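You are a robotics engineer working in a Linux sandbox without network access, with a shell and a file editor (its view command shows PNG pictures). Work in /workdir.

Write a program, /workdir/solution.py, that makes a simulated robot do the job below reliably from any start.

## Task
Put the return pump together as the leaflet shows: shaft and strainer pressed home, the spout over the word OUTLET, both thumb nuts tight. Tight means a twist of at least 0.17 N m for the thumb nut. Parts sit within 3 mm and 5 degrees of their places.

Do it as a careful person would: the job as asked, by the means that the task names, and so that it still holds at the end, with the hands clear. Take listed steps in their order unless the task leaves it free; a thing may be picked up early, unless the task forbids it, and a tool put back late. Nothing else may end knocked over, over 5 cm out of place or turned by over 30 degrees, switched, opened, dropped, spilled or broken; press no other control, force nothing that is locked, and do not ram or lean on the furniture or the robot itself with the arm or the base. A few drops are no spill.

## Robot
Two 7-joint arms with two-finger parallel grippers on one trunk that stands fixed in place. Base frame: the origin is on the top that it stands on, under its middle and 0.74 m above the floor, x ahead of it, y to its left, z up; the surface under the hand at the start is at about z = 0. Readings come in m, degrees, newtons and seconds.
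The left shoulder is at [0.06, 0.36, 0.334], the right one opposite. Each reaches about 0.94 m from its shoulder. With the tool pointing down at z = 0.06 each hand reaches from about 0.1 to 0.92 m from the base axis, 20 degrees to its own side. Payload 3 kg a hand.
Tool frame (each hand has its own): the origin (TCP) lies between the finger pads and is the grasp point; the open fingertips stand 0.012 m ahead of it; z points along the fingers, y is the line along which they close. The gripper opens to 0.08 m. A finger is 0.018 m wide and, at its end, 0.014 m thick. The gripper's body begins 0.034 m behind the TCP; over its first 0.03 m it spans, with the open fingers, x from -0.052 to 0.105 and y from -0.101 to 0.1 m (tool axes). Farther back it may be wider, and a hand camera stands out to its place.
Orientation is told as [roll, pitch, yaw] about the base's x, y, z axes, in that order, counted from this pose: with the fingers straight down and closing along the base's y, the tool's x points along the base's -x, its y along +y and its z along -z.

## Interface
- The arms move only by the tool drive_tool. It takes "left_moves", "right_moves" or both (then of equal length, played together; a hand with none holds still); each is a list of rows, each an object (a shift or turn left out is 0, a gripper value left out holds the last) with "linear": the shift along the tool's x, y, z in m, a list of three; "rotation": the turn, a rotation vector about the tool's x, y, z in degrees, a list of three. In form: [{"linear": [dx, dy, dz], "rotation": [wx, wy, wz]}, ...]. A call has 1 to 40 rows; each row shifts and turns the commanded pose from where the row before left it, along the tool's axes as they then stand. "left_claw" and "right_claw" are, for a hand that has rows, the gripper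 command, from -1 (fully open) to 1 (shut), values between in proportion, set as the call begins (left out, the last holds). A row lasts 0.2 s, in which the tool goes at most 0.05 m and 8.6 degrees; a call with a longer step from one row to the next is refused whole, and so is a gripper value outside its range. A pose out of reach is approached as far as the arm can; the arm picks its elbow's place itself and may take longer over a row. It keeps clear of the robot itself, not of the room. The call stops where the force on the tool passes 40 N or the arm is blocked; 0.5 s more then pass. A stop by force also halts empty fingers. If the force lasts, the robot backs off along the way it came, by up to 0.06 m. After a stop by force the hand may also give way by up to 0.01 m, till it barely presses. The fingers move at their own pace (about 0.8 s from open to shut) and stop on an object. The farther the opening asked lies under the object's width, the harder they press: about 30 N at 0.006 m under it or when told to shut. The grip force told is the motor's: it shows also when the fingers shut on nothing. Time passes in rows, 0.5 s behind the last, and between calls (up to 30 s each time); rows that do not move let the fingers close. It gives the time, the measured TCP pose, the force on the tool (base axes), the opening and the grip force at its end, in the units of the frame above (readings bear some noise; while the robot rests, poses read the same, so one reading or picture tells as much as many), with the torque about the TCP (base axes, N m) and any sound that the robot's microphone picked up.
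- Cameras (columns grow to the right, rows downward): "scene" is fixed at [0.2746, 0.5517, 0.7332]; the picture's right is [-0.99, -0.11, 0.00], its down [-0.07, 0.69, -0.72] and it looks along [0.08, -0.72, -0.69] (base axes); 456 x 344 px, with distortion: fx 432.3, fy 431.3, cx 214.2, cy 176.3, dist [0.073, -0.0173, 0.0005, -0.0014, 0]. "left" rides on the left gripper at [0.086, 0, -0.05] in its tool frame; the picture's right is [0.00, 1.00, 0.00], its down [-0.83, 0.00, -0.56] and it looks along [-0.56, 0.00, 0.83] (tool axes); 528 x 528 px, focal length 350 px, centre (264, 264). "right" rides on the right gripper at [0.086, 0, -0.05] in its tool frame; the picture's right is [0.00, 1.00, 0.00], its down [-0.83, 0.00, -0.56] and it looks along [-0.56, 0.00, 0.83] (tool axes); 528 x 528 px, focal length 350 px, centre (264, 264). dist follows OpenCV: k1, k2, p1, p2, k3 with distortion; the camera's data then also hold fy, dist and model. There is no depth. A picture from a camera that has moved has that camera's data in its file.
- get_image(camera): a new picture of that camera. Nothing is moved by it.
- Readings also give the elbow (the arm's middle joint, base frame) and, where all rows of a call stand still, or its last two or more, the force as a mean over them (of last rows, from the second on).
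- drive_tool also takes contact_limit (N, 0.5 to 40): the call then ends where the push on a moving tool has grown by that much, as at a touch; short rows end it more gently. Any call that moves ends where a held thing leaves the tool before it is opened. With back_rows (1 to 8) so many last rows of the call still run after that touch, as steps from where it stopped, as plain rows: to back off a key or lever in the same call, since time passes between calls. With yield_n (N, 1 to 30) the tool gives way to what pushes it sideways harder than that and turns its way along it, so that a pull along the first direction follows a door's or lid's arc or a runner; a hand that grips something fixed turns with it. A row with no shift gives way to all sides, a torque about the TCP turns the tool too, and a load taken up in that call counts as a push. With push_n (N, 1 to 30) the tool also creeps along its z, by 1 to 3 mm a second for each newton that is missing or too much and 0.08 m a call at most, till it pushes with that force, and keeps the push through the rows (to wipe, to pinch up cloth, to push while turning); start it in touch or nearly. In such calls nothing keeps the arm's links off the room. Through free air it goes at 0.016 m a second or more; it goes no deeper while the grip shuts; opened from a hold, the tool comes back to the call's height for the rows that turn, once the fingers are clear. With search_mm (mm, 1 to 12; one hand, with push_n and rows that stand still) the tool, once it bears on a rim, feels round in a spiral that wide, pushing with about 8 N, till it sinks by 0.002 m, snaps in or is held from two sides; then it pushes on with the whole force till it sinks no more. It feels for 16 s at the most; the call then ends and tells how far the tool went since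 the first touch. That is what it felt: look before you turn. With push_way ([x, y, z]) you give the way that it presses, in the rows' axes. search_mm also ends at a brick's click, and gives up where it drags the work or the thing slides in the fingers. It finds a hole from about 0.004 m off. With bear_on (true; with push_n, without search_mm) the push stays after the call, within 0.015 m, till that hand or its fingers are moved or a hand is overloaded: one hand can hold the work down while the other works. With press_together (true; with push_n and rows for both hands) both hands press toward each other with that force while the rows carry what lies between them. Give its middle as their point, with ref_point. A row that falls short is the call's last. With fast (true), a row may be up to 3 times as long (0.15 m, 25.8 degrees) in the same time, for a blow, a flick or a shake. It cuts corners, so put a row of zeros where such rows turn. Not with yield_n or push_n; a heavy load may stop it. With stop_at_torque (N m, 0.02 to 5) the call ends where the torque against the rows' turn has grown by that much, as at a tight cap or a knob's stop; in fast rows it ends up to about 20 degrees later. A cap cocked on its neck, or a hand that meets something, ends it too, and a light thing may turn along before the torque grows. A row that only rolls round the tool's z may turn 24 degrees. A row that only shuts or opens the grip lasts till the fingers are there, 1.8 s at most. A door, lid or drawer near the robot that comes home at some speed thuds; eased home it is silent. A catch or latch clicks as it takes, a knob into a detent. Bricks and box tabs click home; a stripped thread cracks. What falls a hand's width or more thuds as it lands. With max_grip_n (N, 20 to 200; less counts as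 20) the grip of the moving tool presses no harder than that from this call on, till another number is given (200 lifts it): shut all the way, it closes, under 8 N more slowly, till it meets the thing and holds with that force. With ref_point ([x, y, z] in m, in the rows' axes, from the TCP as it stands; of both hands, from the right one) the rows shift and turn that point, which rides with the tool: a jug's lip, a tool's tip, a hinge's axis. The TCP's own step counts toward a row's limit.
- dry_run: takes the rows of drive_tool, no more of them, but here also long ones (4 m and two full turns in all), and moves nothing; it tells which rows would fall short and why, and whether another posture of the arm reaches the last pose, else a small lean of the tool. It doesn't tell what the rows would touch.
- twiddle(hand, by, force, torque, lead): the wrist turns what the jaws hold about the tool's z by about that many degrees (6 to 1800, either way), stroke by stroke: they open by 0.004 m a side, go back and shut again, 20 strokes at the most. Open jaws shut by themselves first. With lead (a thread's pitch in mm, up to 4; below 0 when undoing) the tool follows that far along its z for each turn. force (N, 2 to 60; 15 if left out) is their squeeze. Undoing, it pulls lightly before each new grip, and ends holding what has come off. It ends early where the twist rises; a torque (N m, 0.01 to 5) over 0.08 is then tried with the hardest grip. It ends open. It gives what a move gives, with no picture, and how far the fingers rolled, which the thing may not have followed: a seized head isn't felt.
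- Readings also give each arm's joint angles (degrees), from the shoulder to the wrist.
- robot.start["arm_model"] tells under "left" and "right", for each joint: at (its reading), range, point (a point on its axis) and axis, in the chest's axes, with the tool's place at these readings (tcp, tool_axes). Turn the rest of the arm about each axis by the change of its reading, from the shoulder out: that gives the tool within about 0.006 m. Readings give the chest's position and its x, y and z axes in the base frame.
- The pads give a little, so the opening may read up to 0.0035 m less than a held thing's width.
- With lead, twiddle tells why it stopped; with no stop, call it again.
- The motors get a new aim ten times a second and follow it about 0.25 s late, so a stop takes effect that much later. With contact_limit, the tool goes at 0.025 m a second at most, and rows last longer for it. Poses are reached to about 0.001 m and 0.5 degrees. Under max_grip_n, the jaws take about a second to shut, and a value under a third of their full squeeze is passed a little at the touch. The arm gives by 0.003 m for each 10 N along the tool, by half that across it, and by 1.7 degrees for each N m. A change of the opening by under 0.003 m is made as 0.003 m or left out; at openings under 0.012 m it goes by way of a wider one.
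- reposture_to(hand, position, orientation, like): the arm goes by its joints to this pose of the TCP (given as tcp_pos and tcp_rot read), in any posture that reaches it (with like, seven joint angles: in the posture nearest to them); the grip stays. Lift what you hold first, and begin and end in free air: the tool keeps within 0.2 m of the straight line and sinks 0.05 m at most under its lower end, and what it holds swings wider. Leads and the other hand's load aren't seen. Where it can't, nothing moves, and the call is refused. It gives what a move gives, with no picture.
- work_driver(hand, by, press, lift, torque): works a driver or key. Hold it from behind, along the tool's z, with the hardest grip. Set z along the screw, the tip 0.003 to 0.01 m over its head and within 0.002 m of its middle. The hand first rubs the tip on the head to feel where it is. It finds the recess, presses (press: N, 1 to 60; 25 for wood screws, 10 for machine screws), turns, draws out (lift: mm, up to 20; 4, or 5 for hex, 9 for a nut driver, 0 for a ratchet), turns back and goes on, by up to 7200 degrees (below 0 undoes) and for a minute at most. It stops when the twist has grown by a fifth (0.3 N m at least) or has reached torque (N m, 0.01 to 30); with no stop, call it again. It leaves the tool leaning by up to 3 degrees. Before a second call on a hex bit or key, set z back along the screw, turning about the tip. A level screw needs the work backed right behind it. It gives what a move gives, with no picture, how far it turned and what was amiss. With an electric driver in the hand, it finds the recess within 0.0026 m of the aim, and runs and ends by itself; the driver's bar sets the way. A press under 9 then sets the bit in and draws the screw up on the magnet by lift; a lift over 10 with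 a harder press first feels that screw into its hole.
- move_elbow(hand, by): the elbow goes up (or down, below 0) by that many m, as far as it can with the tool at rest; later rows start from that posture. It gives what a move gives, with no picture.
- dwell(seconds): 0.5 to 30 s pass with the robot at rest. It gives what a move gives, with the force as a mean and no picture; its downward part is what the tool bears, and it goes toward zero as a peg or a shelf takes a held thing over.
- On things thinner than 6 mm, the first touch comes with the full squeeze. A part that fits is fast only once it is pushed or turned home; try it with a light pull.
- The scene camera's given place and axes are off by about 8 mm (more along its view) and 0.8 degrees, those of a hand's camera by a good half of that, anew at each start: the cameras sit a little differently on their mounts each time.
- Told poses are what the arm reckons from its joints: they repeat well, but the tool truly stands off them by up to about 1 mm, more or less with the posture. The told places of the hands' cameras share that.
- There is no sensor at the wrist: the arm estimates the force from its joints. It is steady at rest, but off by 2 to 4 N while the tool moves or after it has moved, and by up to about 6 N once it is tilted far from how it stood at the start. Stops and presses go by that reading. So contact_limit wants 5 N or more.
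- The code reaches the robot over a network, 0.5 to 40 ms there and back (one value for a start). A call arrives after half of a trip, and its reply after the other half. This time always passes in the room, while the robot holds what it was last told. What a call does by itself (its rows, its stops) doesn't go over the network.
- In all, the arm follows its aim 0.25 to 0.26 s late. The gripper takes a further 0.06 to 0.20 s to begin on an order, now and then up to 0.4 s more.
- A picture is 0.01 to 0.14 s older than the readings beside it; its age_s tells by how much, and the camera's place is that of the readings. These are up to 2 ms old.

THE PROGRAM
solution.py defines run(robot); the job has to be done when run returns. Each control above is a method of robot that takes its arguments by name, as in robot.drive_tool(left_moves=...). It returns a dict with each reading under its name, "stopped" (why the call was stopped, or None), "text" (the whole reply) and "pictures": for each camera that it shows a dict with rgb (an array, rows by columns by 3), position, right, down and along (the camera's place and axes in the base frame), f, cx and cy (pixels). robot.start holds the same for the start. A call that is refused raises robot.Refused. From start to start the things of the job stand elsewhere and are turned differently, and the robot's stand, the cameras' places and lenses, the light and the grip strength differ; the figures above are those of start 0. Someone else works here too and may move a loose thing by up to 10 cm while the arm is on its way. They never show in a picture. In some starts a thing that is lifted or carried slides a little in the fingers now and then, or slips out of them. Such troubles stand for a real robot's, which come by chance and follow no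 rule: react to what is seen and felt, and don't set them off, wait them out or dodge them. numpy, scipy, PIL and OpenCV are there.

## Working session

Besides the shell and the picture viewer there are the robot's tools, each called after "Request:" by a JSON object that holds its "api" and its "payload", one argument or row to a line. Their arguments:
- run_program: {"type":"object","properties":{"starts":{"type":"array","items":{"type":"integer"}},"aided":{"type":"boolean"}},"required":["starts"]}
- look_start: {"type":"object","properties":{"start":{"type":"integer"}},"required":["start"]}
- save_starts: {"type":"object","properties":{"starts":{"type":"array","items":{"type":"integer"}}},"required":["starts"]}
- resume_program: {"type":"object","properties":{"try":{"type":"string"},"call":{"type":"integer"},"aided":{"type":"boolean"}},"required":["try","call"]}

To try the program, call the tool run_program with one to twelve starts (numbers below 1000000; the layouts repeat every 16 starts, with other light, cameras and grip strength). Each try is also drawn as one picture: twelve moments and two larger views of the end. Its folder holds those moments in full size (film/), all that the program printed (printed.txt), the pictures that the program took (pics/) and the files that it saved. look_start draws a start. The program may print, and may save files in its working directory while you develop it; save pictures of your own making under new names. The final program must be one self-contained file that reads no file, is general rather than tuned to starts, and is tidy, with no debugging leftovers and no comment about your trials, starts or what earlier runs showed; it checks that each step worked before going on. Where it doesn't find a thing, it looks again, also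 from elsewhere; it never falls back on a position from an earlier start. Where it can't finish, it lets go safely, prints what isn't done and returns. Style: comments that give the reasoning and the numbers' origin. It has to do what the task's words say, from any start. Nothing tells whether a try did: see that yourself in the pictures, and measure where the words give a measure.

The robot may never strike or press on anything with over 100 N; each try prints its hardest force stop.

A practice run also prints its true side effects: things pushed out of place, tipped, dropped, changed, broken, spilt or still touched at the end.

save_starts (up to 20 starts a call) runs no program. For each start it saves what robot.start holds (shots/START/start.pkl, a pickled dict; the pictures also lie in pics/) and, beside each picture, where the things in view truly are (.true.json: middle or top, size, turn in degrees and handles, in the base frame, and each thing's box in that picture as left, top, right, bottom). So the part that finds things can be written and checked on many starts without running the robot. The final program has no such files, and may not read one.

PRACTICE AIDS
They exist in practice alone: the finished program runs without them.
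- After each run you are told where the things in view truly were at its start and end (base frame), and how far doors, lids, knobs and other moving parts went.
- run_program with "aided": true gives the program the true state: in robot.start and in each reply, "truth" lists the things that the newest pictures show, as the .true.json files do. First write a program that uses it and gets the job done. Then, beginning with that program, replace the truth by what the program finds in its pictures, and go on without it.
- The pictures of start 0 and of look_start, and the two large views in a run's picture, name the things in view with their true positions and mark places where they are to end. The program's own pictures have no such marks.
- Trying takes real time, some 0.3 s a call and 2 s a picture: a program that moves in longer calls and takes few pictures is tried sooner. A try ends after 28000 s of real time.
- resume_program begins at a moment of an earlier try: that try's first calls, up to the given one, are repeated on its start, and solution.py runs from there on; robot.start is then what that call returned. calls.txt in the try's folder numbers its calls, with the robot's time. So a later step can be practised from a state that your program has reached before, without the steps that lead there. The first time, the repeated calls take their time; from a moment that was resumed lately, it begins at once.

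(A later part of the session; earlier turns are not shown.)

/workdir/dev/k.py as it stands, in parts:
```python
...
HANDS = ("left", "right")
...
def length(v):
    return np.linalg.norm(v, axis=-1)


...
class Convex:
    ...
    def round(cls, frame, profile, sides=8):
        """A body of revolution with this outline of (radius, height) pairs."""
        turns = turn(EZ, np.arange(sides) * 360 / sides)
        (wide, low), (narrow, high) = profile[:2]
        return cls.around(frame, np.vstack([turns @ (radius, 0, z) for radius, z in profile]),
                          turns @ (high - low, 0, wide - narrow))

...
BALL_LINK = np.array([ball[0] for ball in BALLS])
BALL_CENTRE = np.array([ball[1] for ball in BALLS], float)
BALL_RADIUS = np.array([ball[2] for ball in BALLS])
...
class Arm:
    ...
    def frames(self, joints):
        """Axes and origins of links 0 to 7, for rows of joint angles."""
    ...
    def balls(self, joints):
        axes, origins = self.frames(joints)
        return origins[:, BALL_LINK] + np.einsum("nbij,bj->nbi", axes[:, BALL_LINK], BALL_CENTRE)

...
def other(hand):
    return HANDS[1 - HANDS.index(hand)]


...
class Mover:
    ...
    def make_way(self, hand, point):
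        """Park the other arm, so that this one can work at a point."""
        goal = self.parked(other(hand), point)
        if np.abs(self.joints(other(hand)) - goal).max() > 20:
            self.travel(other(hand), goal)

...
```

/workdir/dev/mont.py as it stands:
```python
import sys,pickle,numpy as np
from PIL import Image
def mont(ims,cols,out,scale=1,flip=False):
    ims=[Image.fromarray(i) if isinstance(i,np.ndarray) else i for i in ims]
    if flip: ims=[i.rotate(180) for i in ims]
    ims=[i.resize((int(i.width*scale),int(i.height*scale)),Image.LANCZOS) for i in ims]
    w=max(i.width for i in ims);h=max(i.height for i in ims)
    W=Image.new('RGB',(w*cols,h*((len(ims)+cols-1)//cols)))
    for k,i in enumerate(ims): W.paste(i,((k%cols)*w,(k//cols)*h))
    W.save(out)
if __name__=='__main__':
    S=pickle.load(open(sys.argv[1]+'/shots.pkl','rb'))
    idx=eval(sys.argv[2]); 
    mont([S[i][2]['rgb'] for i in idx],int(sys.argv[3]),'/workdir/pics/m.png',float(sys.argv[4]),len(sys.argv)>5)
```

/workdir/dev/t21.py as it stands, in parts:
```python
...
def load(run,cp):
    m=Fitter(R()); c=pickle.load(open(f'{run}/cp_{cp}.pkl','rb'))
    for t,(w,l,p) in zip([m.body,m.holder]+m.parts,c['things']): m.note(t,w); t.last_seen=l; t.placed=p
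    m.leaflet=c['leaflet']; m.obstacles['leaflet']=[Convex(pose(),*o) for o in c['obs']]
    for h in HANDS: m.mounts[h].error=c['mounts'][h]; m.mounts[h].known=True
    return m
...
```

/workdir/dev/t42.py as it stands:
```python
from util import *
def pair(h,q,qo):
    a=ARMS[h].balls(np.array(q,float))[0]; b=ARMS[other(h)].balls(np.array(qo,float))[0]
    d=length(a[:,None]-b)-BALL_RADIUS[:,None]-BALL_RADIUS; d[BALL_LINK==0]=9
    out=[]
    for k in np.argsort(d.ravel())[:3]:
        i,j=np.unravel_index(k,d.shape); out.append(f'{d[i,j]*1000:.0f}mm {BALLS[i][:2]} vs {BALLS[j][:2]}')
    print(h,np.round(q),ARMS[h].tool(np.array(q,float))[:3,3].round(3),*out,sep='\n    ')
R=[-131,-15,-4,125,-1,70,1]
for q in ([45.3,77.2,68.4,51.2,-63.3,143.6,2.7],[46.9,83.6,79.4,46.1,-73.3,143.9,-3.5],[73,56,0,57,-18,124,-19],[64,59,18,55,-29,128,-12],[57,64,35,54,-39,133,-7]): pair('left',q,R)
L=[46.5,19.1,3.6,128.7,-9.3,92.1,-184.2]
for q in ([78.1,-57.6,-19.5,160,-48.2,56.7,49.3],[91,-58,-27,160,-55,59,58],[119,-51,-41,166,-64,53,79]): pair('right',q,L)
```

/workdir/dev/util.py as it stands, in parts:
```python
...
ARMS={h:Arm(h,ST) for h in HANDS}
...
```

```bash
cd /workdir && cat dev/dlib.py; sed -n 1,60p dev/t21.py; grep -n -i "force\|stopp" runs/054_start0/log.txt | head -10
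```

```text
# ---- dev wrappers
import pickle,time,os,traceback
np.set_printoptions(suppress=True,linewidth=190,precision=4)
def mmv(v): return (np.asarray(v)*1000).round(1)
class Dev:
    n=0; true=(); tag=''
    def log(s,*a):
        with open('log.txt','a') as f: print(s.n,round(s.now['time']),*a,file=f)
    def call(s,control,**a):
        try: r=super().call(control,**a)
        except Trouble as e: s.log('REFUSED',control,str(e)[:150]); raise
        s.n+=1
        if 'truth' in r and control=='get_image': s.true=r['truth']
        if control=='drive_tool':
            h='left' if 'left_moves' in a else 'right'
            if r['stopped'] or 'heard' in r or 'push_n' in a or s.tag: s.log('   ','!' if r['stopped'] or 'heard' in r else '',s.tag,h,mmv(s.tool(h)[:3,3]),'F',s.now.get(h+'_mean force') if h+'_mean force' in r else ('inst',s.now[h+'_force']),'T',s.now[h+'_torque'][2],'gap',s.gap(h),(r['stopped'] or '')[:90],r.get('heard',''),r['text'][-300:].replace('\n','|') if 'push_n' in a else '')
            if 'out of reach' in r['text']: s.log('   ! OOR',s.joints(h),[l[:200] for l in r['text'].split('\n') if 'reach' in l])
        elif control=='dry_run' and 'fall short' in r['text']: s.log('   dry',r['text'][26:200])
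        elif control=='reposture_to' and r['stopped']: s.log('   repost',r['stopped'])
        return r
    def picture(s,hand):
        v=super().picture(hand); s.shots=getattr(s,'shots',[])
        s.shots.append((hand,s.now['pictures'][hand],{k:x for k,x in s.now.items() if k not in('pictures','arm_model','text')},s.n)); return v
    def dump(s): pickle.dump(s.shots,open('shots.pkl','wb')); pickle.dump(getattr(s,'events',[]),open('events.pkl','wb'))
    def event(s,*a): s.events=getattr(s,'events',[])+[(s.n,len(s.shots))+copy.deepcopy(a)]
    def vs(s,part,where):
        c=apply(where,part.shape.middle)
        T=[t for t in s.true if part.name.split()[-1] in t['name']]
        if not T: return f'est {mmv(c)} no truth'
        t=min(T,key=lambda t:length(c-t['centre']))
        return f"est {mmv(c)} tilt {angle_between(where[:3,2],EZ):.1f} | true-est {mmv(t['centre']-c)} tilt {t['tilt']} z {t['foot_top_z']}"
    def choose(s,part,seat):
        p=super().choose(part,seat); s.log('PLAN',part.name,mmv(part.middle),p and (round(p.cost,1),p.hand,'tilt',round(angle_between(p.held[:3,2],-EZ)),'camera up' if (p.target@p.held)[2,0]>0 else 'camera down','w',round(p.width*1000),'sink'*(p.sink>0),'relay' if p.is_relay else '',mmv(p.target[:3,3]))); return p
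    def refit(s,part,where,views):
        w,sc=super().refit(part,where,views); s.log('  refit',part.name,round(sc,2),s.vs(part,w),'shot',len(s.shots)-1); s.event('refit',part.name,where,w); return w,sc
    def spot(s,part,views,lo,hi):
        r=super().spot(part,views,lo,hi); s.log('  spot',part.name,r and s.vs(part,part.where)); return r
    def seen_in_hand(s,part,plan,views):
        w,sc=super().seen_in_hand(part,plan,views); prior=s.tool(plan.hand)@inverse(plan.held); R=s.tool(plan.hand)[:3,:3]
        s.log('  inhand',len(views),round(sc,2),s.vs(part,w),'moved(tool)',mmv((w-prior)[:3,3]@R),(rotvec(w[:3,:3]@prior[:3,:3].T)@R).round(1),'pump',mmv((s.pump-s.body.where)[:3,3]),'shot',len(s.shots)-1)
        s.event('inhand',part.name,prior,w,len(views),s.pump); return w,sc
    def take(s,part,plan):
        try: return super().take(part,plan)
        finally: s.log('  TAKE gap',s.gap(plan.hand))
    def fingers(s,hand,opening,**o):
        r=super().fingers(hand,opening,**o)
        if opening==0 and not s.tag: s.log('  shut',hand,s.gap(hand),mmv(s.tool(hand)[:3,3]))
        return r
    def nuts_true(s): return [(t['centre'][2],t['tilt'],t.get('yaw')) for t in s.true if 'nut' in t['name'] or 'cover' in t['name']]
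    def run_down(s,nut):
        s.tag='run'
        try: return super().run_down(nut)
        except Trouble as e: s.log('TROUBLE',nut.name,e); raise
        finally: s.tag=''; s.log('RUNDOWN',nut.name,s.nuts_true()); s.checkpoint(f'{s.parts.index(nut)}d')
    def tighten(s,nut):
        s.tag='run'
        try: return super().tighten(nut)
        except Trouble as e: s.log('TROUBLE',nut.name,e); raise
        finally:
            s.tag=''
            if s.true: s.picture(s.hand_used)
            s.log('TIGHTEN',nut.name,s.nuts_true()); s.checkpoint(f't{len(s.tight)}')
    def felt_stroke(s,hand):
        t=super().felt_stroke(hand); s.hand_used=hand; s.log('  stroke',hand,'med',np.median(t).round(2),'top',t[-3:].round(2)); return t
    def look_round(s):
        super().look_round(); s.checkpoint('look')
    def fit_part(s,part):
        super().fit_part(part); s.checkpoint(str(s.parts.index(part)))
    def seen_on_pump(s,part,views,guess,spread):
        w,sc=super().seen_on_pump(part,views,guess,spread); s.log('  onpump',part.name,len(views),round(sc,2),mmv((w-guess)[:3,3]),s.vs(part,s.body.where@w),'shot',len(s.shots)-1); s.event('onpump',part.name,guess,w); return w,sc
    def inspect(s,part,where,eye):
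        s.log('  suspect',s.vs(part,where),'shot',len(s.shots)-1); r=super().inspect(part,where,eye); s.log('  INSPECT',part.name,round(r[0],2),s.vs(part,r[1]),'shot',len(s.shots)-1); return r
    def enter(s,part,plan,aside):
        s.tag='enter'
        try: r=super().enter(part,plan,aside)
        finally: s.tag=''
        s.log('  ENTER',s.level(plan)<part.entered+3*MM*(part is s.ring),'aside',mmv(aside[:2]),'F',(s.force(plan.hand)-r).round(1),'level',mmv(s.level(plan)),'off',mmv((s.tool(plan.hand)-s.over_seat(part,plan,s.level(plan)))[:2,3])); return r
    def press(s,part,plan,free):
        s.tag='press'
        try: r=super().press(part,plan,free)
        finally: s.tag=''
        s.log('  PRESS',r,'level',mmv(s.level(plan))); return r
    def next_step(s,part):
        try: return super().next_step(part)
        except Trouble as e: s.log('TROUBLE',part.name,e,[f.name for f in traceback.extract_tb(e.__traceback__)][2:]); raise
    def recover(s,part):
        try: return super().recover(part)
        except Trouble as e: s.log('TROUBLE(rec)',part.name,e,[f.name for f in traceback.extract_tb(e.__traceback__)][2:]); raise
    def travel(s,hand,goal):
        try: return super().travel(hand,goal)
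        except Trouble as e:
            s.log('  TRAVELFAIL',hand,e,'goal',np.round(goal),'L',s.joints('left'),'R',s.joints('right')); s.event('travelfail',hand,goal,s.joints('left'),s.joints('right'),s.load); raise
    def leg(s,hand,joints,halve=2):
        a=s.joints(hand)
        try: return super().leg(hand,joints,halve)
        finally:
            if np.abs(s.joints(hand)-joints).max()>12: s.log('  LEG',hand,halve,'from',a.round(),'to',joints.round(),'got',s.joints(hand).round(),'other',s.joints(other(hand)).round())
    def checkpoint(s,name):
        s.log('CHECKPOINT',name,'cpu',round(time.process_time()))
        pickle.dump(dict(things=[(t.where,t.last_seen,getattr(t,'placed',0)) for t in [s.body,s.holder]+s.parts],leaflet=s.leaflet,obs=[(p.normals,p.offsets,p.top) for p in s.obstacles['leaflet']],mounts={h:s.mounts[h].error for h in HANDS}),open(f'cp_{name}.pkl','wb')); s.dump()
    def restore(s,f):
        c=pickle.load(open(f,'rb')); s.shots=[]
        for t,(w,l,p) in zip([s.body,s.holder]+s.parts,c['things']): s.note(t,w); t.last_seen=l; t.placed=p
        s.leaflet=c['leaflet']; s.obstacles['leaflet']=[Convex(pose(),*o) for o in c['obs']]
        for h in HANDS: s.mounts[h].error=c['mounts'][h]; s.mounts[h].known=True
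class Resumed:
    def __init__(s,robot): s.r=robot; s.start={**pickle.load(open('/workdir/shots/0/start.pkl','rb')),**robot.start}
    def __getattr__(s,k): return getattr(s.r,k)
class D(Dev,Assembler): pass
from util import *
import sys
class R:
    start=ST; Refused=Exception
def load(run,cp):
    m=Fitter(R()); c=pickle.load(open(f'{run}/cp_{cp}.pkl','rb'))
    for t,(w,l,p) in zip([m.body,m.holder]+m.parts,c['things']): m.note(t,w); t.last_seen=l; t.placed=p
    m.leaflet=c['leaflet']; m.obstacles['leaflet']=[Convex(pose(),*o) for o in c['obs']]
    for h in HANDS: m.mounts[h].error=c['mounts'][h]; m.mounts[h].known=True
    return m
def view(m,s):
    m.now.update(s[2]); m.call=lambda *a,**k:{'pictures':{s[0]:s[1]}}
    v=m.picture(s[0]); v.raw=s[1]['rgb']; return v
def vs(s,part,where):
    c=apply(where,part.shape.middle); T=[t for t in s[2]['truth'] if part.name.split()[-1] in t['name']]
    if not T: return 'no truth'
    t=min(T,key=lambda t:length(c-t['centre']))
    return f"err {((t['centre']-c)*1000).round(1)} tilt {angle_between(where[:3,2],EZ):.1f}/{t['tilt']}"
NAMES=[p.name for p in pump_parts()]
if __name__=='__main__':
  ims=[]
  for run in sys.argv[1:]:
    S=pickle.load(open(run+'/shots.pkl','rb')); E=pickle.load(open(run+'/events.pkl','rb'))
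    for e in E:
        if e[2]!='inhand': continue
        n,ns,_,name,prior,w,nv,pump=e[:8]; k=NAMES.index(name)
        m=load(run,'look' if k==0 else str(k-1)); part=m.parts[k]; m.pump=pump
        views=[view(m,s) for s in S[ns-nv:ns]]; hand=S[ns-nv][0]
        if nv>1:
            body=m.seen_body(views[1:],[apply(prior,part.shape.corners)]); views[1].told=pump@inverse(body)@views[1].told
        plan=Plan(0,hand,inverse(prior)@m.tool(hand))
        out=f'{run[-6:]} {ns} {name[:12]} prior {vs(S[ns-1],part,prior)}'
        for c in range(1,nv+1):
            t=time.time(); w,sc=m.seen_in_hand(part,plan,views[:c]); out+=f' | {sc:.2f} {vs(S[ns-1],part,w)}'
        print(out,f'{time.time()-t:.1f}s')
        sh=part.shape.among(m.assembly(),inverse(w)@pump,False)
        ims+=[draw(v,[(sh,w)],300) for v in views]
  mont(ims[:24],6,'../pics/m.png')
132:1031 1620     !  right [ 261.4 -158.6  338.3] F ('inst', [2.1, 0.8, 3.6]) T -0.02 gap 0.0771 stopped in row 4 (right hand): the force on the tool passed its limit at 49 N (the reading  
219:1795 2788     !  left [214.2  24.6 270.2] F ('inst', [0.2, -1.8, 0.6]) T -0.27 gap 0.08 stopped in row 4 (right hand): the force on the tool passed its limit at 48 N (the reading  
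```

```bash
cd /workdir && cat dev/util.py | head -30; cat > dev/t43.py <<'E'
from util import *
out=[]
for r in ('054_start0','054_start4'): out+=pickle.load(open(f'../runs/{r}/bound.pkl','rb'))
print(len(out))
import collections
print(collections.Counter(re.sub(r'[\d.]+','#',o[3])[:160] for o in out).most_common())
def pair(h,q,qo):
    a=ARMS[h].balls(np.array(q,float))[0]; b=ARMS[other(h)].balls(np.array(qo,float))[0]
    d=length(a[:,None]-b)-BALL_RADIUS[:,None]-BALL_RADIUS; d[BALL_LINK==0]=9
    i,j=np.unravel_index(d.argmin(),d.shape); return d[i,j],i,j
rows=[]
for h,q,qo,txt,rep in out:
    d,i,j=pair(h,q,qo)
    acc=[pair(h,r[1],qo)[0] for r in rep if r[0]]; ref=[pair(h,r[1],qo)[0] for r in rep if not r[0]]
    rows.append((int(BALL_LINK[i]),int(BALL_LINK[j]),i,j,round(d*1000),'B' if 'other arm' in txt else txt[:20], [round(x*1000) for x in ref[-1:]],[round(x*1000) for x in acc]))
for r in sorted(rows):
    if r[5]=='B' or r[4]<30: print(*r)
E
cd dev; python t43.py | head -250
```

```text
import sys,pickle,json,glob,time
from k import *
from mont import mont
np.set_printoptions(suppress=True,linewidth=170)
ST=pickle.load(open('/workdir/shots/0/start.pkl','rb'))
ARMS={h:Arm(h,ST) for h in HANDS}
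SPH=unit(np.array([n for n in itertools.product((-1,0,1),repeat=3) if any(n)],float))
def mkview(s,mounts):
    h,p,now=s[:3]
    T=pose(now[h+'_tcp_pos'],Rotation.from_euler('xyz',now[h+'_tcp_rot'],degrees=True).as_matrix()@POINTING_DOWN)
    balls=[c+1.05*r*SPH for a in HANDS for c,r,l in zip(ARMS[a].balls(np.array(now[a+'_joint angles']))[0],BALL_RADIUS,BALL_LINK) if a!=h or l<=3]
    v=View(p,mounts[h],T,now[h+'_finger_gap'],balls); v.raw=p['rgb']; v.hand=h; return v
def draw(v,items,zoom=3,half=None,gamma=0.7,reach=2):
    c=v.project(apply(items[0][1],items[0][0].middle)); pts=v.project(apply(items[0][1],items[0][0].corners))
    half=half or int(abs(pts-c).max())+8; zoom=zoom if zoom<20 else zoom/(2*half)
    M=np.array([[zoom,0,(half-c[0])*zoom],[0,zoom,(half-c[1])*zoom]]); n=int(2*half*zoom)
    im=cv2.warpAffine((255*(v.raw/255.)**gamma).astype(np.uint8),M,(n,n),flags=cv2.INTER_CUBIC)
    for sh,T in items:
        P,px,N,t=v.outline(sh,T,3.0)
        if not len(P): continue
        o,w=v.edges_near(px,N,t,reach)
        for p,a,b in zip(px@M[:,:2].T+M[:,2],o,w):
            cv2.circle(im,(int(p[0]*16),int(p[1]*16)),14,(0,255,0) if b>0.12 and abs(a)<0.7 else (255,0,0),-1,cv2.LINE_AA,4)
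    return im
def plane(v,o,ex,ey,xr,yr,ppm=6,gamma=0.55,grid=10):
    import vz
    class C: pass
    c=C(); c.proj=v.project; c.rgb=v.raw
    return vz.plane(c,o,ex,ey,xr,yr,ppm,gamma,grid)
def cost(sh,T,views,blockers=()):
311
[('left hand out of reach, approached as far as the arm can: row # (row #: the arm would meet the other arm; short by # m and # degrees)', 125), ('right hand out of reach, approached as far as the arm can: row # (row #: the arm would meet the other arm; short by # m and # degrees)', 125), ('', 55), ('right hand out of reach, approached as far as the arm can: row # (row #: the arm is stretched; short by # m and # degrees)', 2), ('stopped in row # (right hand): the force on the tool passed its limit at # N (the readings are from after the stop) (hand on the other arm); the commanded pose ', 2), ("left hand out of reach, approached as far as the arm can: row # (row #: the arm would meet the robot's body; short by # m and # degrees)", 1), ('left hand out of reach, approached as far as the arm can: row # (row #: the arm is stretched; short by # m and # degrees)', 1)]
5 2 17 8 13  [] []
5 2 17 9 3  [] []
5 2 17 9 5 B [5] [19]
5 2 17 9 7 B [] [7]
5 2 17 9 7 B [7] [19]
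5 2 17 9 15 B [15] [27]
5 2 17 9 16 B [] [16]
5 2 17 9 23 B [] [23]
5 3 17 10 18  [] []
5 3 17 10 19  [] []
5 3 17 10 21 right hand out of re [] []
5 3 17 10 25  [] []
5 3 17 10 25  [] []
5 5 17 17 1  [] []
5 6 17 19 0  [] []
5 6 17 19 2  [] []
5 6 17 19 4  [] []
5 6 17 19 15  [] []
5 6 17 19 18  [] []
6 1 19 5 4 B [4] [16]
6 1 20 6 18 B [] [18]
6 2 19 7 -6 B [-6] [6]
6 2 19 7 4 B [] [4]
6 2 19 8 -4 B [] [-4]
6 2 19 9 -14 B [] [-14]
6 2 19 9 -14 B [-14] [-2]
6 2 19 9 -14 B [-14] [1]
6 2 19 9 -13 B [] [-13]
6 2 19 9 -11 B [] [-11]
6 2 19 9 -11 B [] [-11]
6 2 19 9 -11 B [-11] [4]
6 2 19 9 -9 B [] [-9]
6 2 19 9 -8 B [-8] [5]
6 2 19 9 -6 B [] [-6]
6 2 19 9 -6 B [] [-6]
6 2 19 9 -5 B [] [-5]
6 2 19 9 -4 B [] [-4]
6 2 19 9 -3 B [-3] [10]
6 2 19 9 7 B [] [7]
6 3 19 10 8 B [] [8]
6 3 19 10 8 B [8] [18]
6 3 19 10 13 B [] [13]
6 3 19 10 15 B [] [15]
6 3 19 10 16 B [] [16]
6 6 19 19 -18 B [-18] [-3]
6 6 19 19 -11 B [] [-11]
6 6 19 19 -11 B [-11] [0]
6 6 19 19 -6 B [] [-6]
6 6 19 19 -4 B [-4] [8]
6 6 19 19 1 B [] [1]
6 6 19 19 20  [] []
6 6 20 19 -10 B [-10] [3]
7 0 24 4 -7 B [] [-7]
7 1 22 5 18 B [18] [30]
7 1 22 6 12 B [] [12]
7 1 23 6 -9 B [-9] [7]
7 1 24 5 5 B [] [5]
7 1 24 5 5 B [5] [19]
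7 1 24 5 6 B [6] [18]
7 1 24 5 6 B [6] [19]
7 1 24 5 8 B [8] [21]
7 1 24 5 15 B [15] [28]
7 1 24 5 27 B [] [27]
7 1 24 5 29 B [] [29]
7 1 24 6 -2 B [-2] [11]
7 1 24 6 9 B [9] [20]
7 1 27 5 5 B [] [5]
7 1 27 5 5 B [] [5]
7 1 27 5 11 B [] [11]
7 1 27 5 15 B [15] [25]
7 1 27 5 20 B [] [20]
7 1 27 5 35 B [] [35]
7 1 28 5 23 B [] [23]
7 1 30 5 11 B [] [11]
7 1 30 5 14 B [] [14]
7 1 30 6 -7 B [] [-7]
7 1 30 6 12 B [12] [23]
7 1 30 6 14 B [] [14]
7 1 30 6 16 B [] [16]
7 1 30 6 22 B [] [22]
7 1 32 5 31 B [] [31]
7 1 32 6 18 B [18] [30]
7 2 22 9 -30  [] []
7 2 23 9 -37  [] []
7 2 23 9 -29 B [-29] [-13]
7 2 23 9 -27  [] []
7 2 23 9 -16 B [] [-16]
7 2 23 9 4 B [4] [15]
7 2 24 7 -4 B [] [-4]
7 2 24 8 -2 B [] [-2]
7 2 24 8 3 B [] [3]
7 2 24 8 8 B [] [8]
7 2 24 8 13 B [] [13]
7 2 24 9 -7 B [-7] [10]
7 2 24 9 -6 B [] [-6]
7 2 24 9 -2 B [] [-2]
7 2 24 9 -2 B [-2] [11]
7 2 24 9 -2 B [-2] [14]
7 2 24 9 -1 B [] [-1]
7 2 24 9 1 B [1] [13]
7 2 24 9 1 left hand out of rea [] []
7 2 24 9 2 B [] [2]
7 2 24 9 5 B [] [5]
7 2 24 9 5 B [] [5]
7 2 24 9 11 B [] [11]
7 2 27 7 -10 B [-10] [4]
7 2 27 7 -2 B [-2] [14]
7 2 27 7 0  [] []
7 2 27 7 0 B [] [0]
7 2 27 7 1 B [] [1]
7 2 27 7 14 B [] [14]
7 2 27 8 5 B [] [5]
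7 2 27 8 5 B [] [5]
7 2 27 8 12 B [12] [22]
7 2 27 9 -5 B [] [-5]
7 2 27 9 -5 B [-5] [6]
7 2 27 9 -4 B [] [-4]
7 2 27 9 -4 B [] [-4]
7 2 27 9 -4 B [-4] [10]
7 2 27 9 -3 B [] [-3]
7 2 27 9 -2 B [] [-2]
7 2 27 9 -1 B [] [-1]
7 2 27 9 1 B [] [1]
7 2 27 9 1 B [] [1]
7 2 27 9 1 B [] [1]
7 2 27 9 1 B [1] [14]
7 2 27 9 2 B [] [2]
7 2 28 9 -9 B [] [-9]
7 2 28 9 -8 B [] [-8]
7 2 28 9 -6 B [-6] [9]
7 2 28 9 -5 B [-5] [10]
7 2 28 9 -4 B [] [-4]
7 2 30 8 -9 B [] [-9]
7 2 30 8 2 B [2] [14]
7 2 30 8 3 B [] [3]
7 2 30 9 -19 B [] [-19]
7 2 30 9 -16 B [-16] [1]
7 2 30 9 -15 B [] [-15]
7 2 30 9 -10 B [] [-10]
7 2 30 9 -9 B [] [-9]
7 2 30 9 -8 B [-8] [5]
7 2 30 9 -7 B [] [-7]
7 2 30 9 -7 B [] [-7]
7 2 30 9 -6 B [] [-6]
7 2 30 9 -6 B [-6] [7]
7 2 30 9 -5 B [-5] [8]
7 2 30 9 -4 B [] [-4]
7 2 30 9 -2 B [-2] [11]
7 2 30 9 1 B [] [1]
7 2 30 9 22 B [] [22]
7 2 31 8 20 B [] [20]
7 2 31 9 -3 B [-3] [12]
7 2 31 9 5 B [] [5]
7 2 31 9 6 B [6] [20]
7 2 31 9 7 B [7] [18]
7 2 31 9 9 B [] [9]
7 2 32 7 13 B [] [13]
7 2 32 9 1 B [1] [14]
7 2 32 9 5 B [] [5]
7 3 22 10 2 B [2] [14]
7 3 22 11 -12 B [] [-12]
7 3 23 10 -18 B [-18] [0]
7 3 23 11 0 B [] [0]
7 3 24 10 21 B [] [21]
7 3 27 10 12 B [12] [26]
7 3 27 10 16 B [] [16]
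7 3 27 10 19 B [] [19]
7 3 27 10 19 B [] [19]
7 3 27 11 1 B [1] [13]
7 3 27 11 10 left hand out of rea [] []
7 3 30 11 10 B [10] [20]
7 5 23 16 -13 B [-13] [4]
7 5 24 14 -21 B [-21] [-5]
7 5 24 15 -44  [] []
7 5 24 17 6 B [6] [17]
7 5 27 13 -17 B [] [-17]
7 5 27 16 -59  [] []
7 5 27 17 -1 B [-1] [14]
7 5 27 17 9 B [9] [23]
7 5 27 17 10 B [] [10]
7 5 28 15 -55  [] []
7 5 30 17 -4 B [] [-4]
7 5 31 17 -48  [] []
7 5 32 16 -7 B [-7] [6]
7 5 32 16 8 B [] [8]
7 5 32 16 10 B [] [10]
7 5 32 17 -46  [] []
7 6 22 19 -45  [] []
7 6 22 19 -36  [] []
7 6 22 19 -31  [] []
7 6 22 19 -24  [] []
7 6 23 19 -33  [] []
7 6 23 19 -32  [] []
7 6 24 18 60 B [60] [65]
7 6 24 19 -11 B [] [-11]
7 6 24 19 -11 B [] [-11]
7 6 24 19 -11 B [] [-11]
7 6 24 19 -10 B [] [-10]
7 6 24 19 -10 B [] [-10]
7 6 24 19 -10 B [] [-10]
7 6 24 19 -8 B [-8] [6]
7 6 24 19 -7 B [-7] [7]
7 6 24 19 -4 B [-4] [11]
7 6 24 19 -3 B [] [-3]
7 6 24 19 -1 B [] [-1]
7 6 24 19 4 B [4] [16]
7 6 27 19 -21 B [] [-21]
7 6 27 19 -16 B [] [-16]
7 6 27 19 -16 B [-16] [-1]
7 6 27 19 -16 B [-16] [0]
7 6 27 19 -15 B [-15] [1]
7 6 27 19 -13 B [] [-13]
7 6 27 19 -13 B [] [-13]
7 6 27 19 -12 B [] [-12]
7 6 27 19 -8 B [] [-8]
7 6 27 19 -8 B [-8] [7]
7 6 27 19 -7 B [-7] [6]
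7 6 27 19 8 B [] [8]
7 6 28 19 -22 B [] [-22]
7 6 28 19 -18  [] []
7 6 28 19 -16 B [] [-16]
7 6 28 19 -13 B [] [-13]
7 6 28 19 -10 B [] [-10]
7 6 28 19 -9 B [] [-9]
7 6 28 19 -6 B [] [-6]
7 6 30 18 -10 B [] [-10]
7 6 30 19 -27 B [] [-27]
7 6 30 19 -20 B [] [-20]
7 6 30 19 -19 B [] [-19]
7 6 30 19 -18 B [] [-18]
7 6 30 19 -18 B [] [-18]
7 6 30 19 -17 B [] [-17]
7 6 30 19 -17 B [] [-17]
7 6 30 19 -17 B [] [-17]
7 6 30 19 -17 B [-17] [-2]
7 6 30 19 -16 B [] [-16]
7 6 30 19 -16 B [] [-16]
7 6 30 19 -16 B [-16] [-3]
7 6 30 19 -15 B [] [-15]
7 6 30 19 -10 B [-10] [4]
7 6 30 19 -9 B [] [-9]
7 6 30 19 -9 B [-9] [7]
7 6 30 19 -8 B [] [-8]
7 6 30 19 -7 B [] [-7]
7 6 30 19 -6 B [] [-6]
7 6 30 19 20 B [] [20]
7 6 31 19 -12 B [-12] [4]
7 6 31 19 -9 B [-9] [5]
```

```bash
cd /workdir/dev; python t43.py | tail -n +251 | awk '$5>12 || $5<-40'; python t42.py; grep -n "LEG\|TRAVELFAIL\|OOR\|dry\|REFUSED" ../runs/053_start20/log.txt | head -20 | cut -c1-330
```

```text
7 6 32 19 43 B [] [43]
7 7 31 23 -52  [] []
7 7 31 23 -47  [] []
left
    [ 45.  77.  68.  51. -63. 144.   3.]
    [ 0.282 -0.165  0.178]
    59mm (6, (-0.088, 0, -0.03)) vs (1, (0, 0.062, 0))
    80mm (6, (-0.088, 0, 0.02)) vs (1, (0, 0.062, 0))
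    81mm (6, (0, 0, 0)) vs (1, (0, 0.062, 0))
left
    [ 47.  84.  79.  46. -73. 144.  -4.]
    [ 0.272 -0.187  0.164]
    52mm (6, (-0.088, 0, -0.03)) vs (1, (0, 0.062, 0))
    70mm (6, (-0.088, 0, 0.02)) vs (1, (0, 0.062, 0))
    74mm (7, (-0.04, -0.045, -0.12)) vs (0, (0, 0, -0.09))
left
    [ 73  56   0  57 -18 124 -19]
    [ 0.293 -0.167  0.192]
    64mm (6, (0, 0, 0)) vs (1, (0, 0.062, 0))
    65mm (6, (-0.088, 0, -0.03)) vs (1, (0, 0.062, 0))
    76mm (6, (0, 0, 0)) vs (2, (0, 0, 0.09))
left
    [ 64  59  18  55 -29 128 -12]
    [ 0.287 -0.167  0.184]
    59mm (6, (-0.088, 0, -0.03)) vs (1, (0, 0.062, 0))
    63mm (6, (0, 0, 0)) vs (1, (0, 0.062, 0))
    79mm (6, (0, 0, 0)) vs (2, (0, 0, 0.09))
left
    [ 57  64  35  54 -39 133  -7]
    [ 0.272 -0.166  0.175]
    47mm (6, (-0.088, 0, -0.03)) vs (1, (0, 0.062, 0))
    55mm (6, (0, 0, 0)) vs (1, (0, 0.062, 0))
    70mm (6, (-0.088, 0, 0.02)) vs (1, (0, 0.062, 0))
right
    [ 78. -58. -20. 160. -48.  57.  49.]
    [ 0.3   -0.094  0.41 ]
    62mm (7, (0, 0.035, -0.012)) vs (6, (0, 0, 0))
    71mm (7, (0, 0.07, -0.068)) vs (5, (0, 0.02, -0.16))
    77mm (7, (0, 0.07, -0.068)) vs (5, (0, 0, -0.23))
right
    [ 91 -58 -27 160 -55  59  58]
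    [ 0.28  -0.068  0.392]
    55mm (7, (0, 0.035, -0.012)) vs (6, (0, 0, 0))
    66mm (7, (-0.04, 0.045, -0.12)) vs (5, (0, 0, -0.23))
    67mm (7, (0, 0.07, -0.068)) vs (5, (0, 0.02, -0.16))
right
    [119 -51 -41 166 -64  53  79]
    [ 0.145 -0.011  0.282]
    99mm (7, (0, -0.035, -0.012)) vs (7, (-0.04, 0.045, -0.12))
    104mm (7, (0, -0.035, -0.012)) vs (7, (0, 0.07, -0.068))
    107mm (7, (0, -0.07, -0.068)) vs (6, (0, 0, 0))
1:50 78   LEG left 2 from [-37.  -4.   7. 129.  10.  54.  46.] to [ 10.   2.   6. 131.  15.  46.  68.] got [-11.   2.  28. 131.  14.  46.  70.] other [-90. -15.  -4. 125.  -1.  70.   1.]
2:68 100   LEG left 2 from [ 65.   3.  -1. 137.   0.  38. -11.] to [ 25.  -1.  -1. 134.   0.  46.  -8.] got [ 42.  -1. -18. 134.  -0.  46.  -8.] other [-90. -15.  -4. 125.  -1.  70.   1.]
19:111 185   TRAVELFAIL left no clear way for the left arm goal [ -13.  -27.   83.  146. -130.   -4. -191.] L [-108.5  -15.2   -4.7  125.2   -1.3   69.8    1. ] R [  53.8   -8.8  -16.2  151.3   17.7   62.7 -153.6]
20:113 198   LEG left 2 from [-72.  -8.   2. 130.   7.  72. -30.] to [-32.  -0.   7. 135.  14.  74. -60.] got [-45.  -0.  20. 135.  14.  74. -60.] other [  54.   -9.  -16.  151.   18.   63. -154.]
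76:198 342   LEG left 2 from [ 26.   7.   7. 142. -24.  49. -43.] to [-18.  -0.   5. 137. -16.  56. -29.] got [  2.  -0. -15. 137. -16.  56. -29.] other [-92. -15.  -3. 125.  -1.  70.   1.]
115:316 519   LEG right 2 from [-57.  -5.  13. 140.   3.  64.   3.] to [ -4.   0.  12. 148.   4.  62.   5.] got [-28.   0.  36. 148.   4.  62.   5.] other [-91. -15.  -3. 125.  -1.  70.   1.]
242:506 819 REFUSED reposture_to reposture_to was refused: it found no way there; nothing moved
243:508 821 REFUSED reposture_to reposture_to was refused: it found no way there; nothing moved
244:510 823 REFUSED reposture_to reposture_to was refused: it found no way there; nothing moved
245:511 824   LEG left 0 from [ 50.  69.  52.  53. -50. 137.  -2.] to [ 57.  64.  35.  54. -39. 133.  -7.] got [ 47.  77.  65.  51. -61. 143.   2.] other [-131.  -15.   -4.  125.   -1.   70.    1.]
246:512 824    dry : row 1 (row 1: the arm would meet the other arm; short by 0.014 m and 2.0 degrees; another posture of the arm reaches the last pose)
247:512 824 REFUSED reposture_to reposture_to was refused: it found no way there; nothing moved
248:513 824   LEG left 0 from [ 47.  77.  65.  51. -61. 143.   2.] to [ 64.  59.  18.  55. -29. 128. -12.] got [ 45.  77.  68.  51. -63. 144.   3.] other [-131.  -15.   -4.  125.   -1.   70.    1.]
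249:513 824   LEG left 1 from [ 55.  63.  36.  54. -39. 132.  -6.] to [ 64.  59.  18.  55. -29. 128. -12.] got [ 45.  77.  68.  51. -63. 144.   3.] other [-131.  -15.   -4.  125.   -1.   70.    1.]
250:513 824   LEG left 2 from [ 69.  51.  -4.  68.  -2.  97. -65.] to [ 73.  56.   0.  57. -18. 124. -19.] got [ 45.  77.  68.  51. -63. 144.   3.] other [-131.  -15.   -4.  125.   -1.   70.    1.]
251:513 824   TRAVELFAIL left the left arm did not arrive: None goal [ 73.  56.   0.  57. -18. 124. -19.] L [ 45.3  77.2  68.4  51.2 -63.3 143.6   2.7] R [-131.4  -15.1   -4.4  125.1   -1.1   70.     0.8]
253:515 826 REFUSED reposture_to reposture_to was refused: it found no way there; nothing moved
254:516 826    dry : row 1, 2 (row 1: the arm would meet the other arm; short by 0.005 m and 1.0 degrees; no clear posture reaches the last pose from here; it does with the tool turned by [-15.
255:516 826 REFUSED reposture_to reposture_to was refused: it found no way there; nothing moved
256:518 828   LEG left 1 from [ 47.  84.  80.  46. -74. 144.  -4.] to [ 51.  75.  60.  48. -57. 137.  -8.] got [ 47.  84.  79.  46. -73. 144.  -4.] other [-131.  -15.   -4.  125.   -1.   70.    1.]
```

```bash
cd /workdir/dev; cat > t44.py <<'E'
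from util import *
out=[]
for r in ('054_start0','054_start4'): out+=pickle.load(open(f'../runs/{r}/bound.pkl','rb'))
S=[(h,q,qo,'other arm' in t and 'stopped' not in t) for h,q,qo,t,rep in out]
R=[-131,-15,-4,125,-1,70,1]; L=[46.5,19.1,3.6,128.7,-9.3,92.1,-184.2]
S+=[('left',np.array(q),np.array(R),True) for q in ([45.3,77.2,68.4,51.2,-63.3,143.6,2.7],[46.9,83.6,79.4,46.1,-73.3,143.9,-3.5])]+[('right',np.array([78.1,-57.6,-19.5,160,-48.2,56.7,49.3]),np.array(L),True)]
def dist(h,q,qo):
    a=ARMS[h].balls(np.array(q,float))[0]; b=ARMS[other(h)].balls(np.array(qo,float))[0]
    d=length(a[:,None]-b)-BALL_RADIUS[:,None]-BALL_RADIUS; d[BALL_LINK==0]=9
    return d,a,b
D=[dist(*s[:3]) for s in S]
print('wrist-centre clearances',np.sort([min(d[0][18].min(),d[0][:,18].min())*1000 for d in D]).round()[:60])
for s,(d,a,b) in zip(S,D):
    if s[3] and d.min()>0.024:
        i,j=np.unravel_index(d.argmin(),d.shape)
        print(s[0],round(d.min()*1000),i,j,np.round(s[1]),np.round(s[2]))
        for h,q,oth,dd in ((s[0],s[1],b,d),(other(s[0]),s[2],a,d.T)):
            ax,o=ARMS[h].frames(np.array(q,float)); k=dd[18].argmin()
            if dd[18].min()<0.09: print('     ',h,'wrist clr',round(dd[18].min()*1000),'ball',k,'in link6',((oth[k]-o[0,6])@ax[0,6]*1000).round(),'link5',((oth[k]-o[0,5])@ax[0,5]*1000).round(),'link4',((oth[k]-o[0,5])@ax[0,4]*1000).round())
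E
python t44.py
```

```text
wrist-centre clearances [-10.  12.  15.  15.  28.  28.  29.  29.  32.  32.  34.  37.  38.  39.  41.  41.  41.  42.  43.  45.  46.  46.  47.  48.  48.  48.  49.  49.  50.  51.  51.  53.  53.
  53.  54.  54.  54.  54.  54.  55.  55.  56.  56.  56.  58.  59.  59.  60.  60.  60.  60.  60.  60.  61.  61.  61.  62.  62.  62.  62.]
right 31 32 5 [ 45.  42.  27.  67.  33.  91. -28.] [-95. -15.  -4. 125.  -1.  70.   1.]
right 27 24 5 [  46.   22.   27.   95.   -2.   66. -176.] [-86. -15.  -1. 125.  -0.  70.   1.]
right 35 27 5 [  41.   29.   41.   89.   53.   27. -127.] [-85. -15.  -1. 125.  -0.  70.   1.]
right 43 32 19 [ 24. -54.  27. 147.   4.  64. -10.] [  58.   -8.   -8.  141.  -11.   89. -167.]
      left wrist clr 62 ball 27 in link6 [   2. -138.  -75.] link5 [ -74. -138.   -2.] link4 [ -48. -149.   -2.]
right 60 24 18 [ 92. -49. -11. 146. -16.  80. -21.] [  58.   -8.   -8.  141.  -11.   89. -167.]
      left wrist clr 60 ball 24 in link6 [  16. -131.  -82.] link5 [ -82. -131.  -17.] link4 [ -56. -144.  -17.]
right 29 24 5 [  51.   13.   21.  132.    6.  -19. -162.] [-70. -15.  -2. 125.  -1.  70.   0.]
left 59 19 6 [ 45.  77.  68.  51. -63. 144.   3.] [-131  -15   -4  125   -1   70    1]
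      left wrist clr 81 ball 6 in link6 [ -73. -175.  -76.] link5 [  14. -175.  104.] link4 [163. -67. 104.]
left 52 19 6 [ 47.  84.  79.  46. -73. 144.  -4.] [-131  -15   -4  125   -1   70    1]
      left wrist clr 75 ball 6 in link6 [ -76. -172.  -62.] link5 [  25. -172.   95.] link4 [172. -25.  95.]
right 62 32 18 [ 78. -58. -20. 160. -48.  57.  49.] [  46.   19.    4.  129.   -9.   92. -184.]
      left wrist clr 62 ball 32 in link6 [  72. -102.  -70.] link5 [ -72. -102.  -70.] link4 [ -55. -112.  -70.]
```

```bash
cd /workdir/dev; cat >> t44.py <<'E'
print()
for link in (5,6):
  for who in (['left'],['right'],HANDS):
    P=[];isout=[]
    for s,(d,a,b) in zip(S,D):
        for h,q,oth in ((s[0],s[1],b),(other(s[0]),s[2],a)):
            if h not in who: continue
            ax,o=ARMS[h].frames(np.array(q,float)); P.append((oth-o[0,link])@ax[0,link]); isout.append(s[3] and d.min()>0.04)
    P=np.array(P); isout=np.array(isout)
    C=np.array(list(itertools.product(np.arange(-0.12,0.12,0.01),np.arange(-0.12,0.05,0.01),np.arange(-0.12,0.1,0.01))))
    cl=np.array([(length(P-c)-BALL_RADIUS).min(1) for c in C])
    r=np.sort(cl,1)[:,2]+0.01
    res=np.sort((cl-r[:,None])[:,isout],1)
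    k=np.argsort(np.clip(res[:,:5],0,None).sum(1))[:4]
    for i in k: print(link,who,(C[i]*1000).round(),round(r[i]*1000),(res[i][:5]*1000).round())
E
python t44.py | tail -24; ls ../runs/054_start0/film | head -20
```

```text
5 ['left'] [  10. -120.  -40.] 63 [-9. -9.  0.  3.  9.]
5 ['left'] [  -0. -120.  -40.] 56 [-10. -10.  -1.   6.  12.]
5 ['left'] [  10. -110.  -40.] 67 [-10. -10.  -5.   7.  13.]
5 ['left'] [  20. -120.  -50.] 70 [-10.  -3.   0.   7.  13.]
5 ['right'] [ 110.  -30. -120.] 120 [200. 236. 271. 319. 327.]
5 ['right'] [ 110.  -30. -110.] 113 [198. 233. 268. 331. 339.]
5 ['right'] [ 110.  -20. -120.] 115 [209. 239. 274. 319. 328.]
5 ['right'] [ 110.  -40. -120.] 117 [199. 241. 274. 326. 332.]
5 ('left', 'right') [  20. -120.  -40.] 65 [-5. -2.  6.  8. 12.]
5 ('left', 'right') [  10. -120.  -50.] 61 [-7. -2. -0. 11. 17.]
5 ('left', 'right') [  10. -120.  -40.] 58 [-4. -4.  6.  9. 14.]
5 ('left', 'right') [  20. -120.  -50.] 67 [-7.  0.  3. 10. 16.]
6 ['left'] [  90. -120.  -80.] 31 [-42. -36.  -7.  -7.  -7.]
6 ['left'] [  90. -120.  -90.] 28 [-44. -34. -10.  -5.  -4.]
6 ['left'] [  50. -110.  -10.] 53 [-14. -10.  -7.  -5.  -1.]
6 ['left'] [  50. -110.   -0.] 58 [-10.  -6.  -5.  -5.  -2.]
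6 ['right'] [-70. -10.  90.] 76 [ 87. 108. 111. 528. 539.]
6 ['right'] [-60. -10.  90.] 76 [ 92. 114. 119. 519. 530.]
6 ['right'] [-60. -10.  80.] 80 [ 97. 116. 120. 519. 529.]
6 ['right'] [-60. -20.  90.] 75 [ 96. 110. 121. 523. 534.]
6 ('left', 'right') [  40. -110.   -0.] 57 [-9. -8. -6. -5. -2.]
6 ('left', 'right') [  50. -120.  -10.] 49 [-10.  -9.  -9.  -7.  -7.]
6 ('left', 'right') [  50. -120.  -20.] 42 [-10. -10.  -6.  -6.  -4.]
6 ('left', 'right') [  40. -120.  -10.] 47 [-10. -10.  -9.  -6.  -2.]
00_0s.png
01_72s.png
02_152s.png
03_295s.png
04_560s.png
05_766s.png
06_1049s.png
07_1433s.png
08_1954s.png
09_2281s.png
10_2663s.png
11_2957s.png
```

```bash
cd /workdir/dev; cat > t45.py <<'E'
from util import *
out=[]
for r in ('054_start0','054_start4'): out+=pickle.load(open(f'../runs/{r}/bound.pkl','rb'))
S=[(h,q,qo,'other arm' in t and 'stopped' not in t,'stopped' in t) for h,q,qo,t,rep in out]
R=[-131,-15,-4,125,-1,70,1]; L=[46.5,19.1,3.6,128.7,-9.3,92.1,-184.2]
S+=[('left',np.array(q),np.array(R),True,0) for q in ([45.3,77.2,68.4,51.2,-63.3,143.6,2.7],[46.9,83.6,79.4,46.1,-73.3,143.9,-3.5])]+[('right',np.array([78.1,-57.6,-19.5,160,-48.2,56.7,49.3]),np.array(L),True,0)]
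def balls(h,q,mir):
    C=BALL_CENTRE.copy()
    if h in mir: C[BALL_LINK==5,1]*=-1
    ax,o=ARMS[h].frames(np.array(q,float)); return (o[:,BALL_LINK]+np.einsum("nbij,bj->nbi",ax[:,BALL_LINK],C))[0]
for mir in ([],['left'],['right'],HANDS):
    B=[];F=[];X=[]
    for h,q,qo,bd,st in S:
        d=length(balls(h,q,mir)[:,None]-balls(other(h),qo,mir))-BALL_RADIUS[:,None]-BALL_RADIUS; d[BALL_LINK==0]=9
        (X if st else B if bd else F).append(d.min()*1000)
    print(mir,'bound',np.percentile(B,[0,2,10,50,90,98,100]).round(),np.sort(B)[-8:].round(),'free',np.sort(F)[:14].round(),'stop',np.round(X))
E
python t45.py
```

```text
[] bound [-33. -22. -16.  -2.  16.  35.  62.] [29. 31. 35. 43. 52. 59. 60. 62.] free [-59. -55. -52. -48. -47. -46. -45. -44. -38. -37. -36. -33. -33. -33.] stop [-5.  5.]
['left'] bound [-33. -23. -16.  -2.  15.  23.  35.] [22. 23. 23. 26. 27. 29. 31. 35.] free [-52. -47. -45. -38. -37. -36. -33. -33. -33. -32. -32. -32. -32. -31.] stop [-5.  5.]
['right'] bound [-40. -24. -16.  -2.  20.  60.  78.] [58. 59. 60. 62. 63. 63. 76. 78.] free [-59. -55. -52. -48. -47. -46. -45. -44. -38. -37. -36. -33. -33. -33.] stop [-5.  5.]
('left', 'right') bound [-40. -24. -16.  -2.  18.  48.  78.] [38. 44. 48. 58. 63. 63. 76. 78.] free [-52. -47. -45. -38. -37. -36. -33. -33. -33. -32. -32. -32. -32. -31.] stop [-5.  5.]
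```

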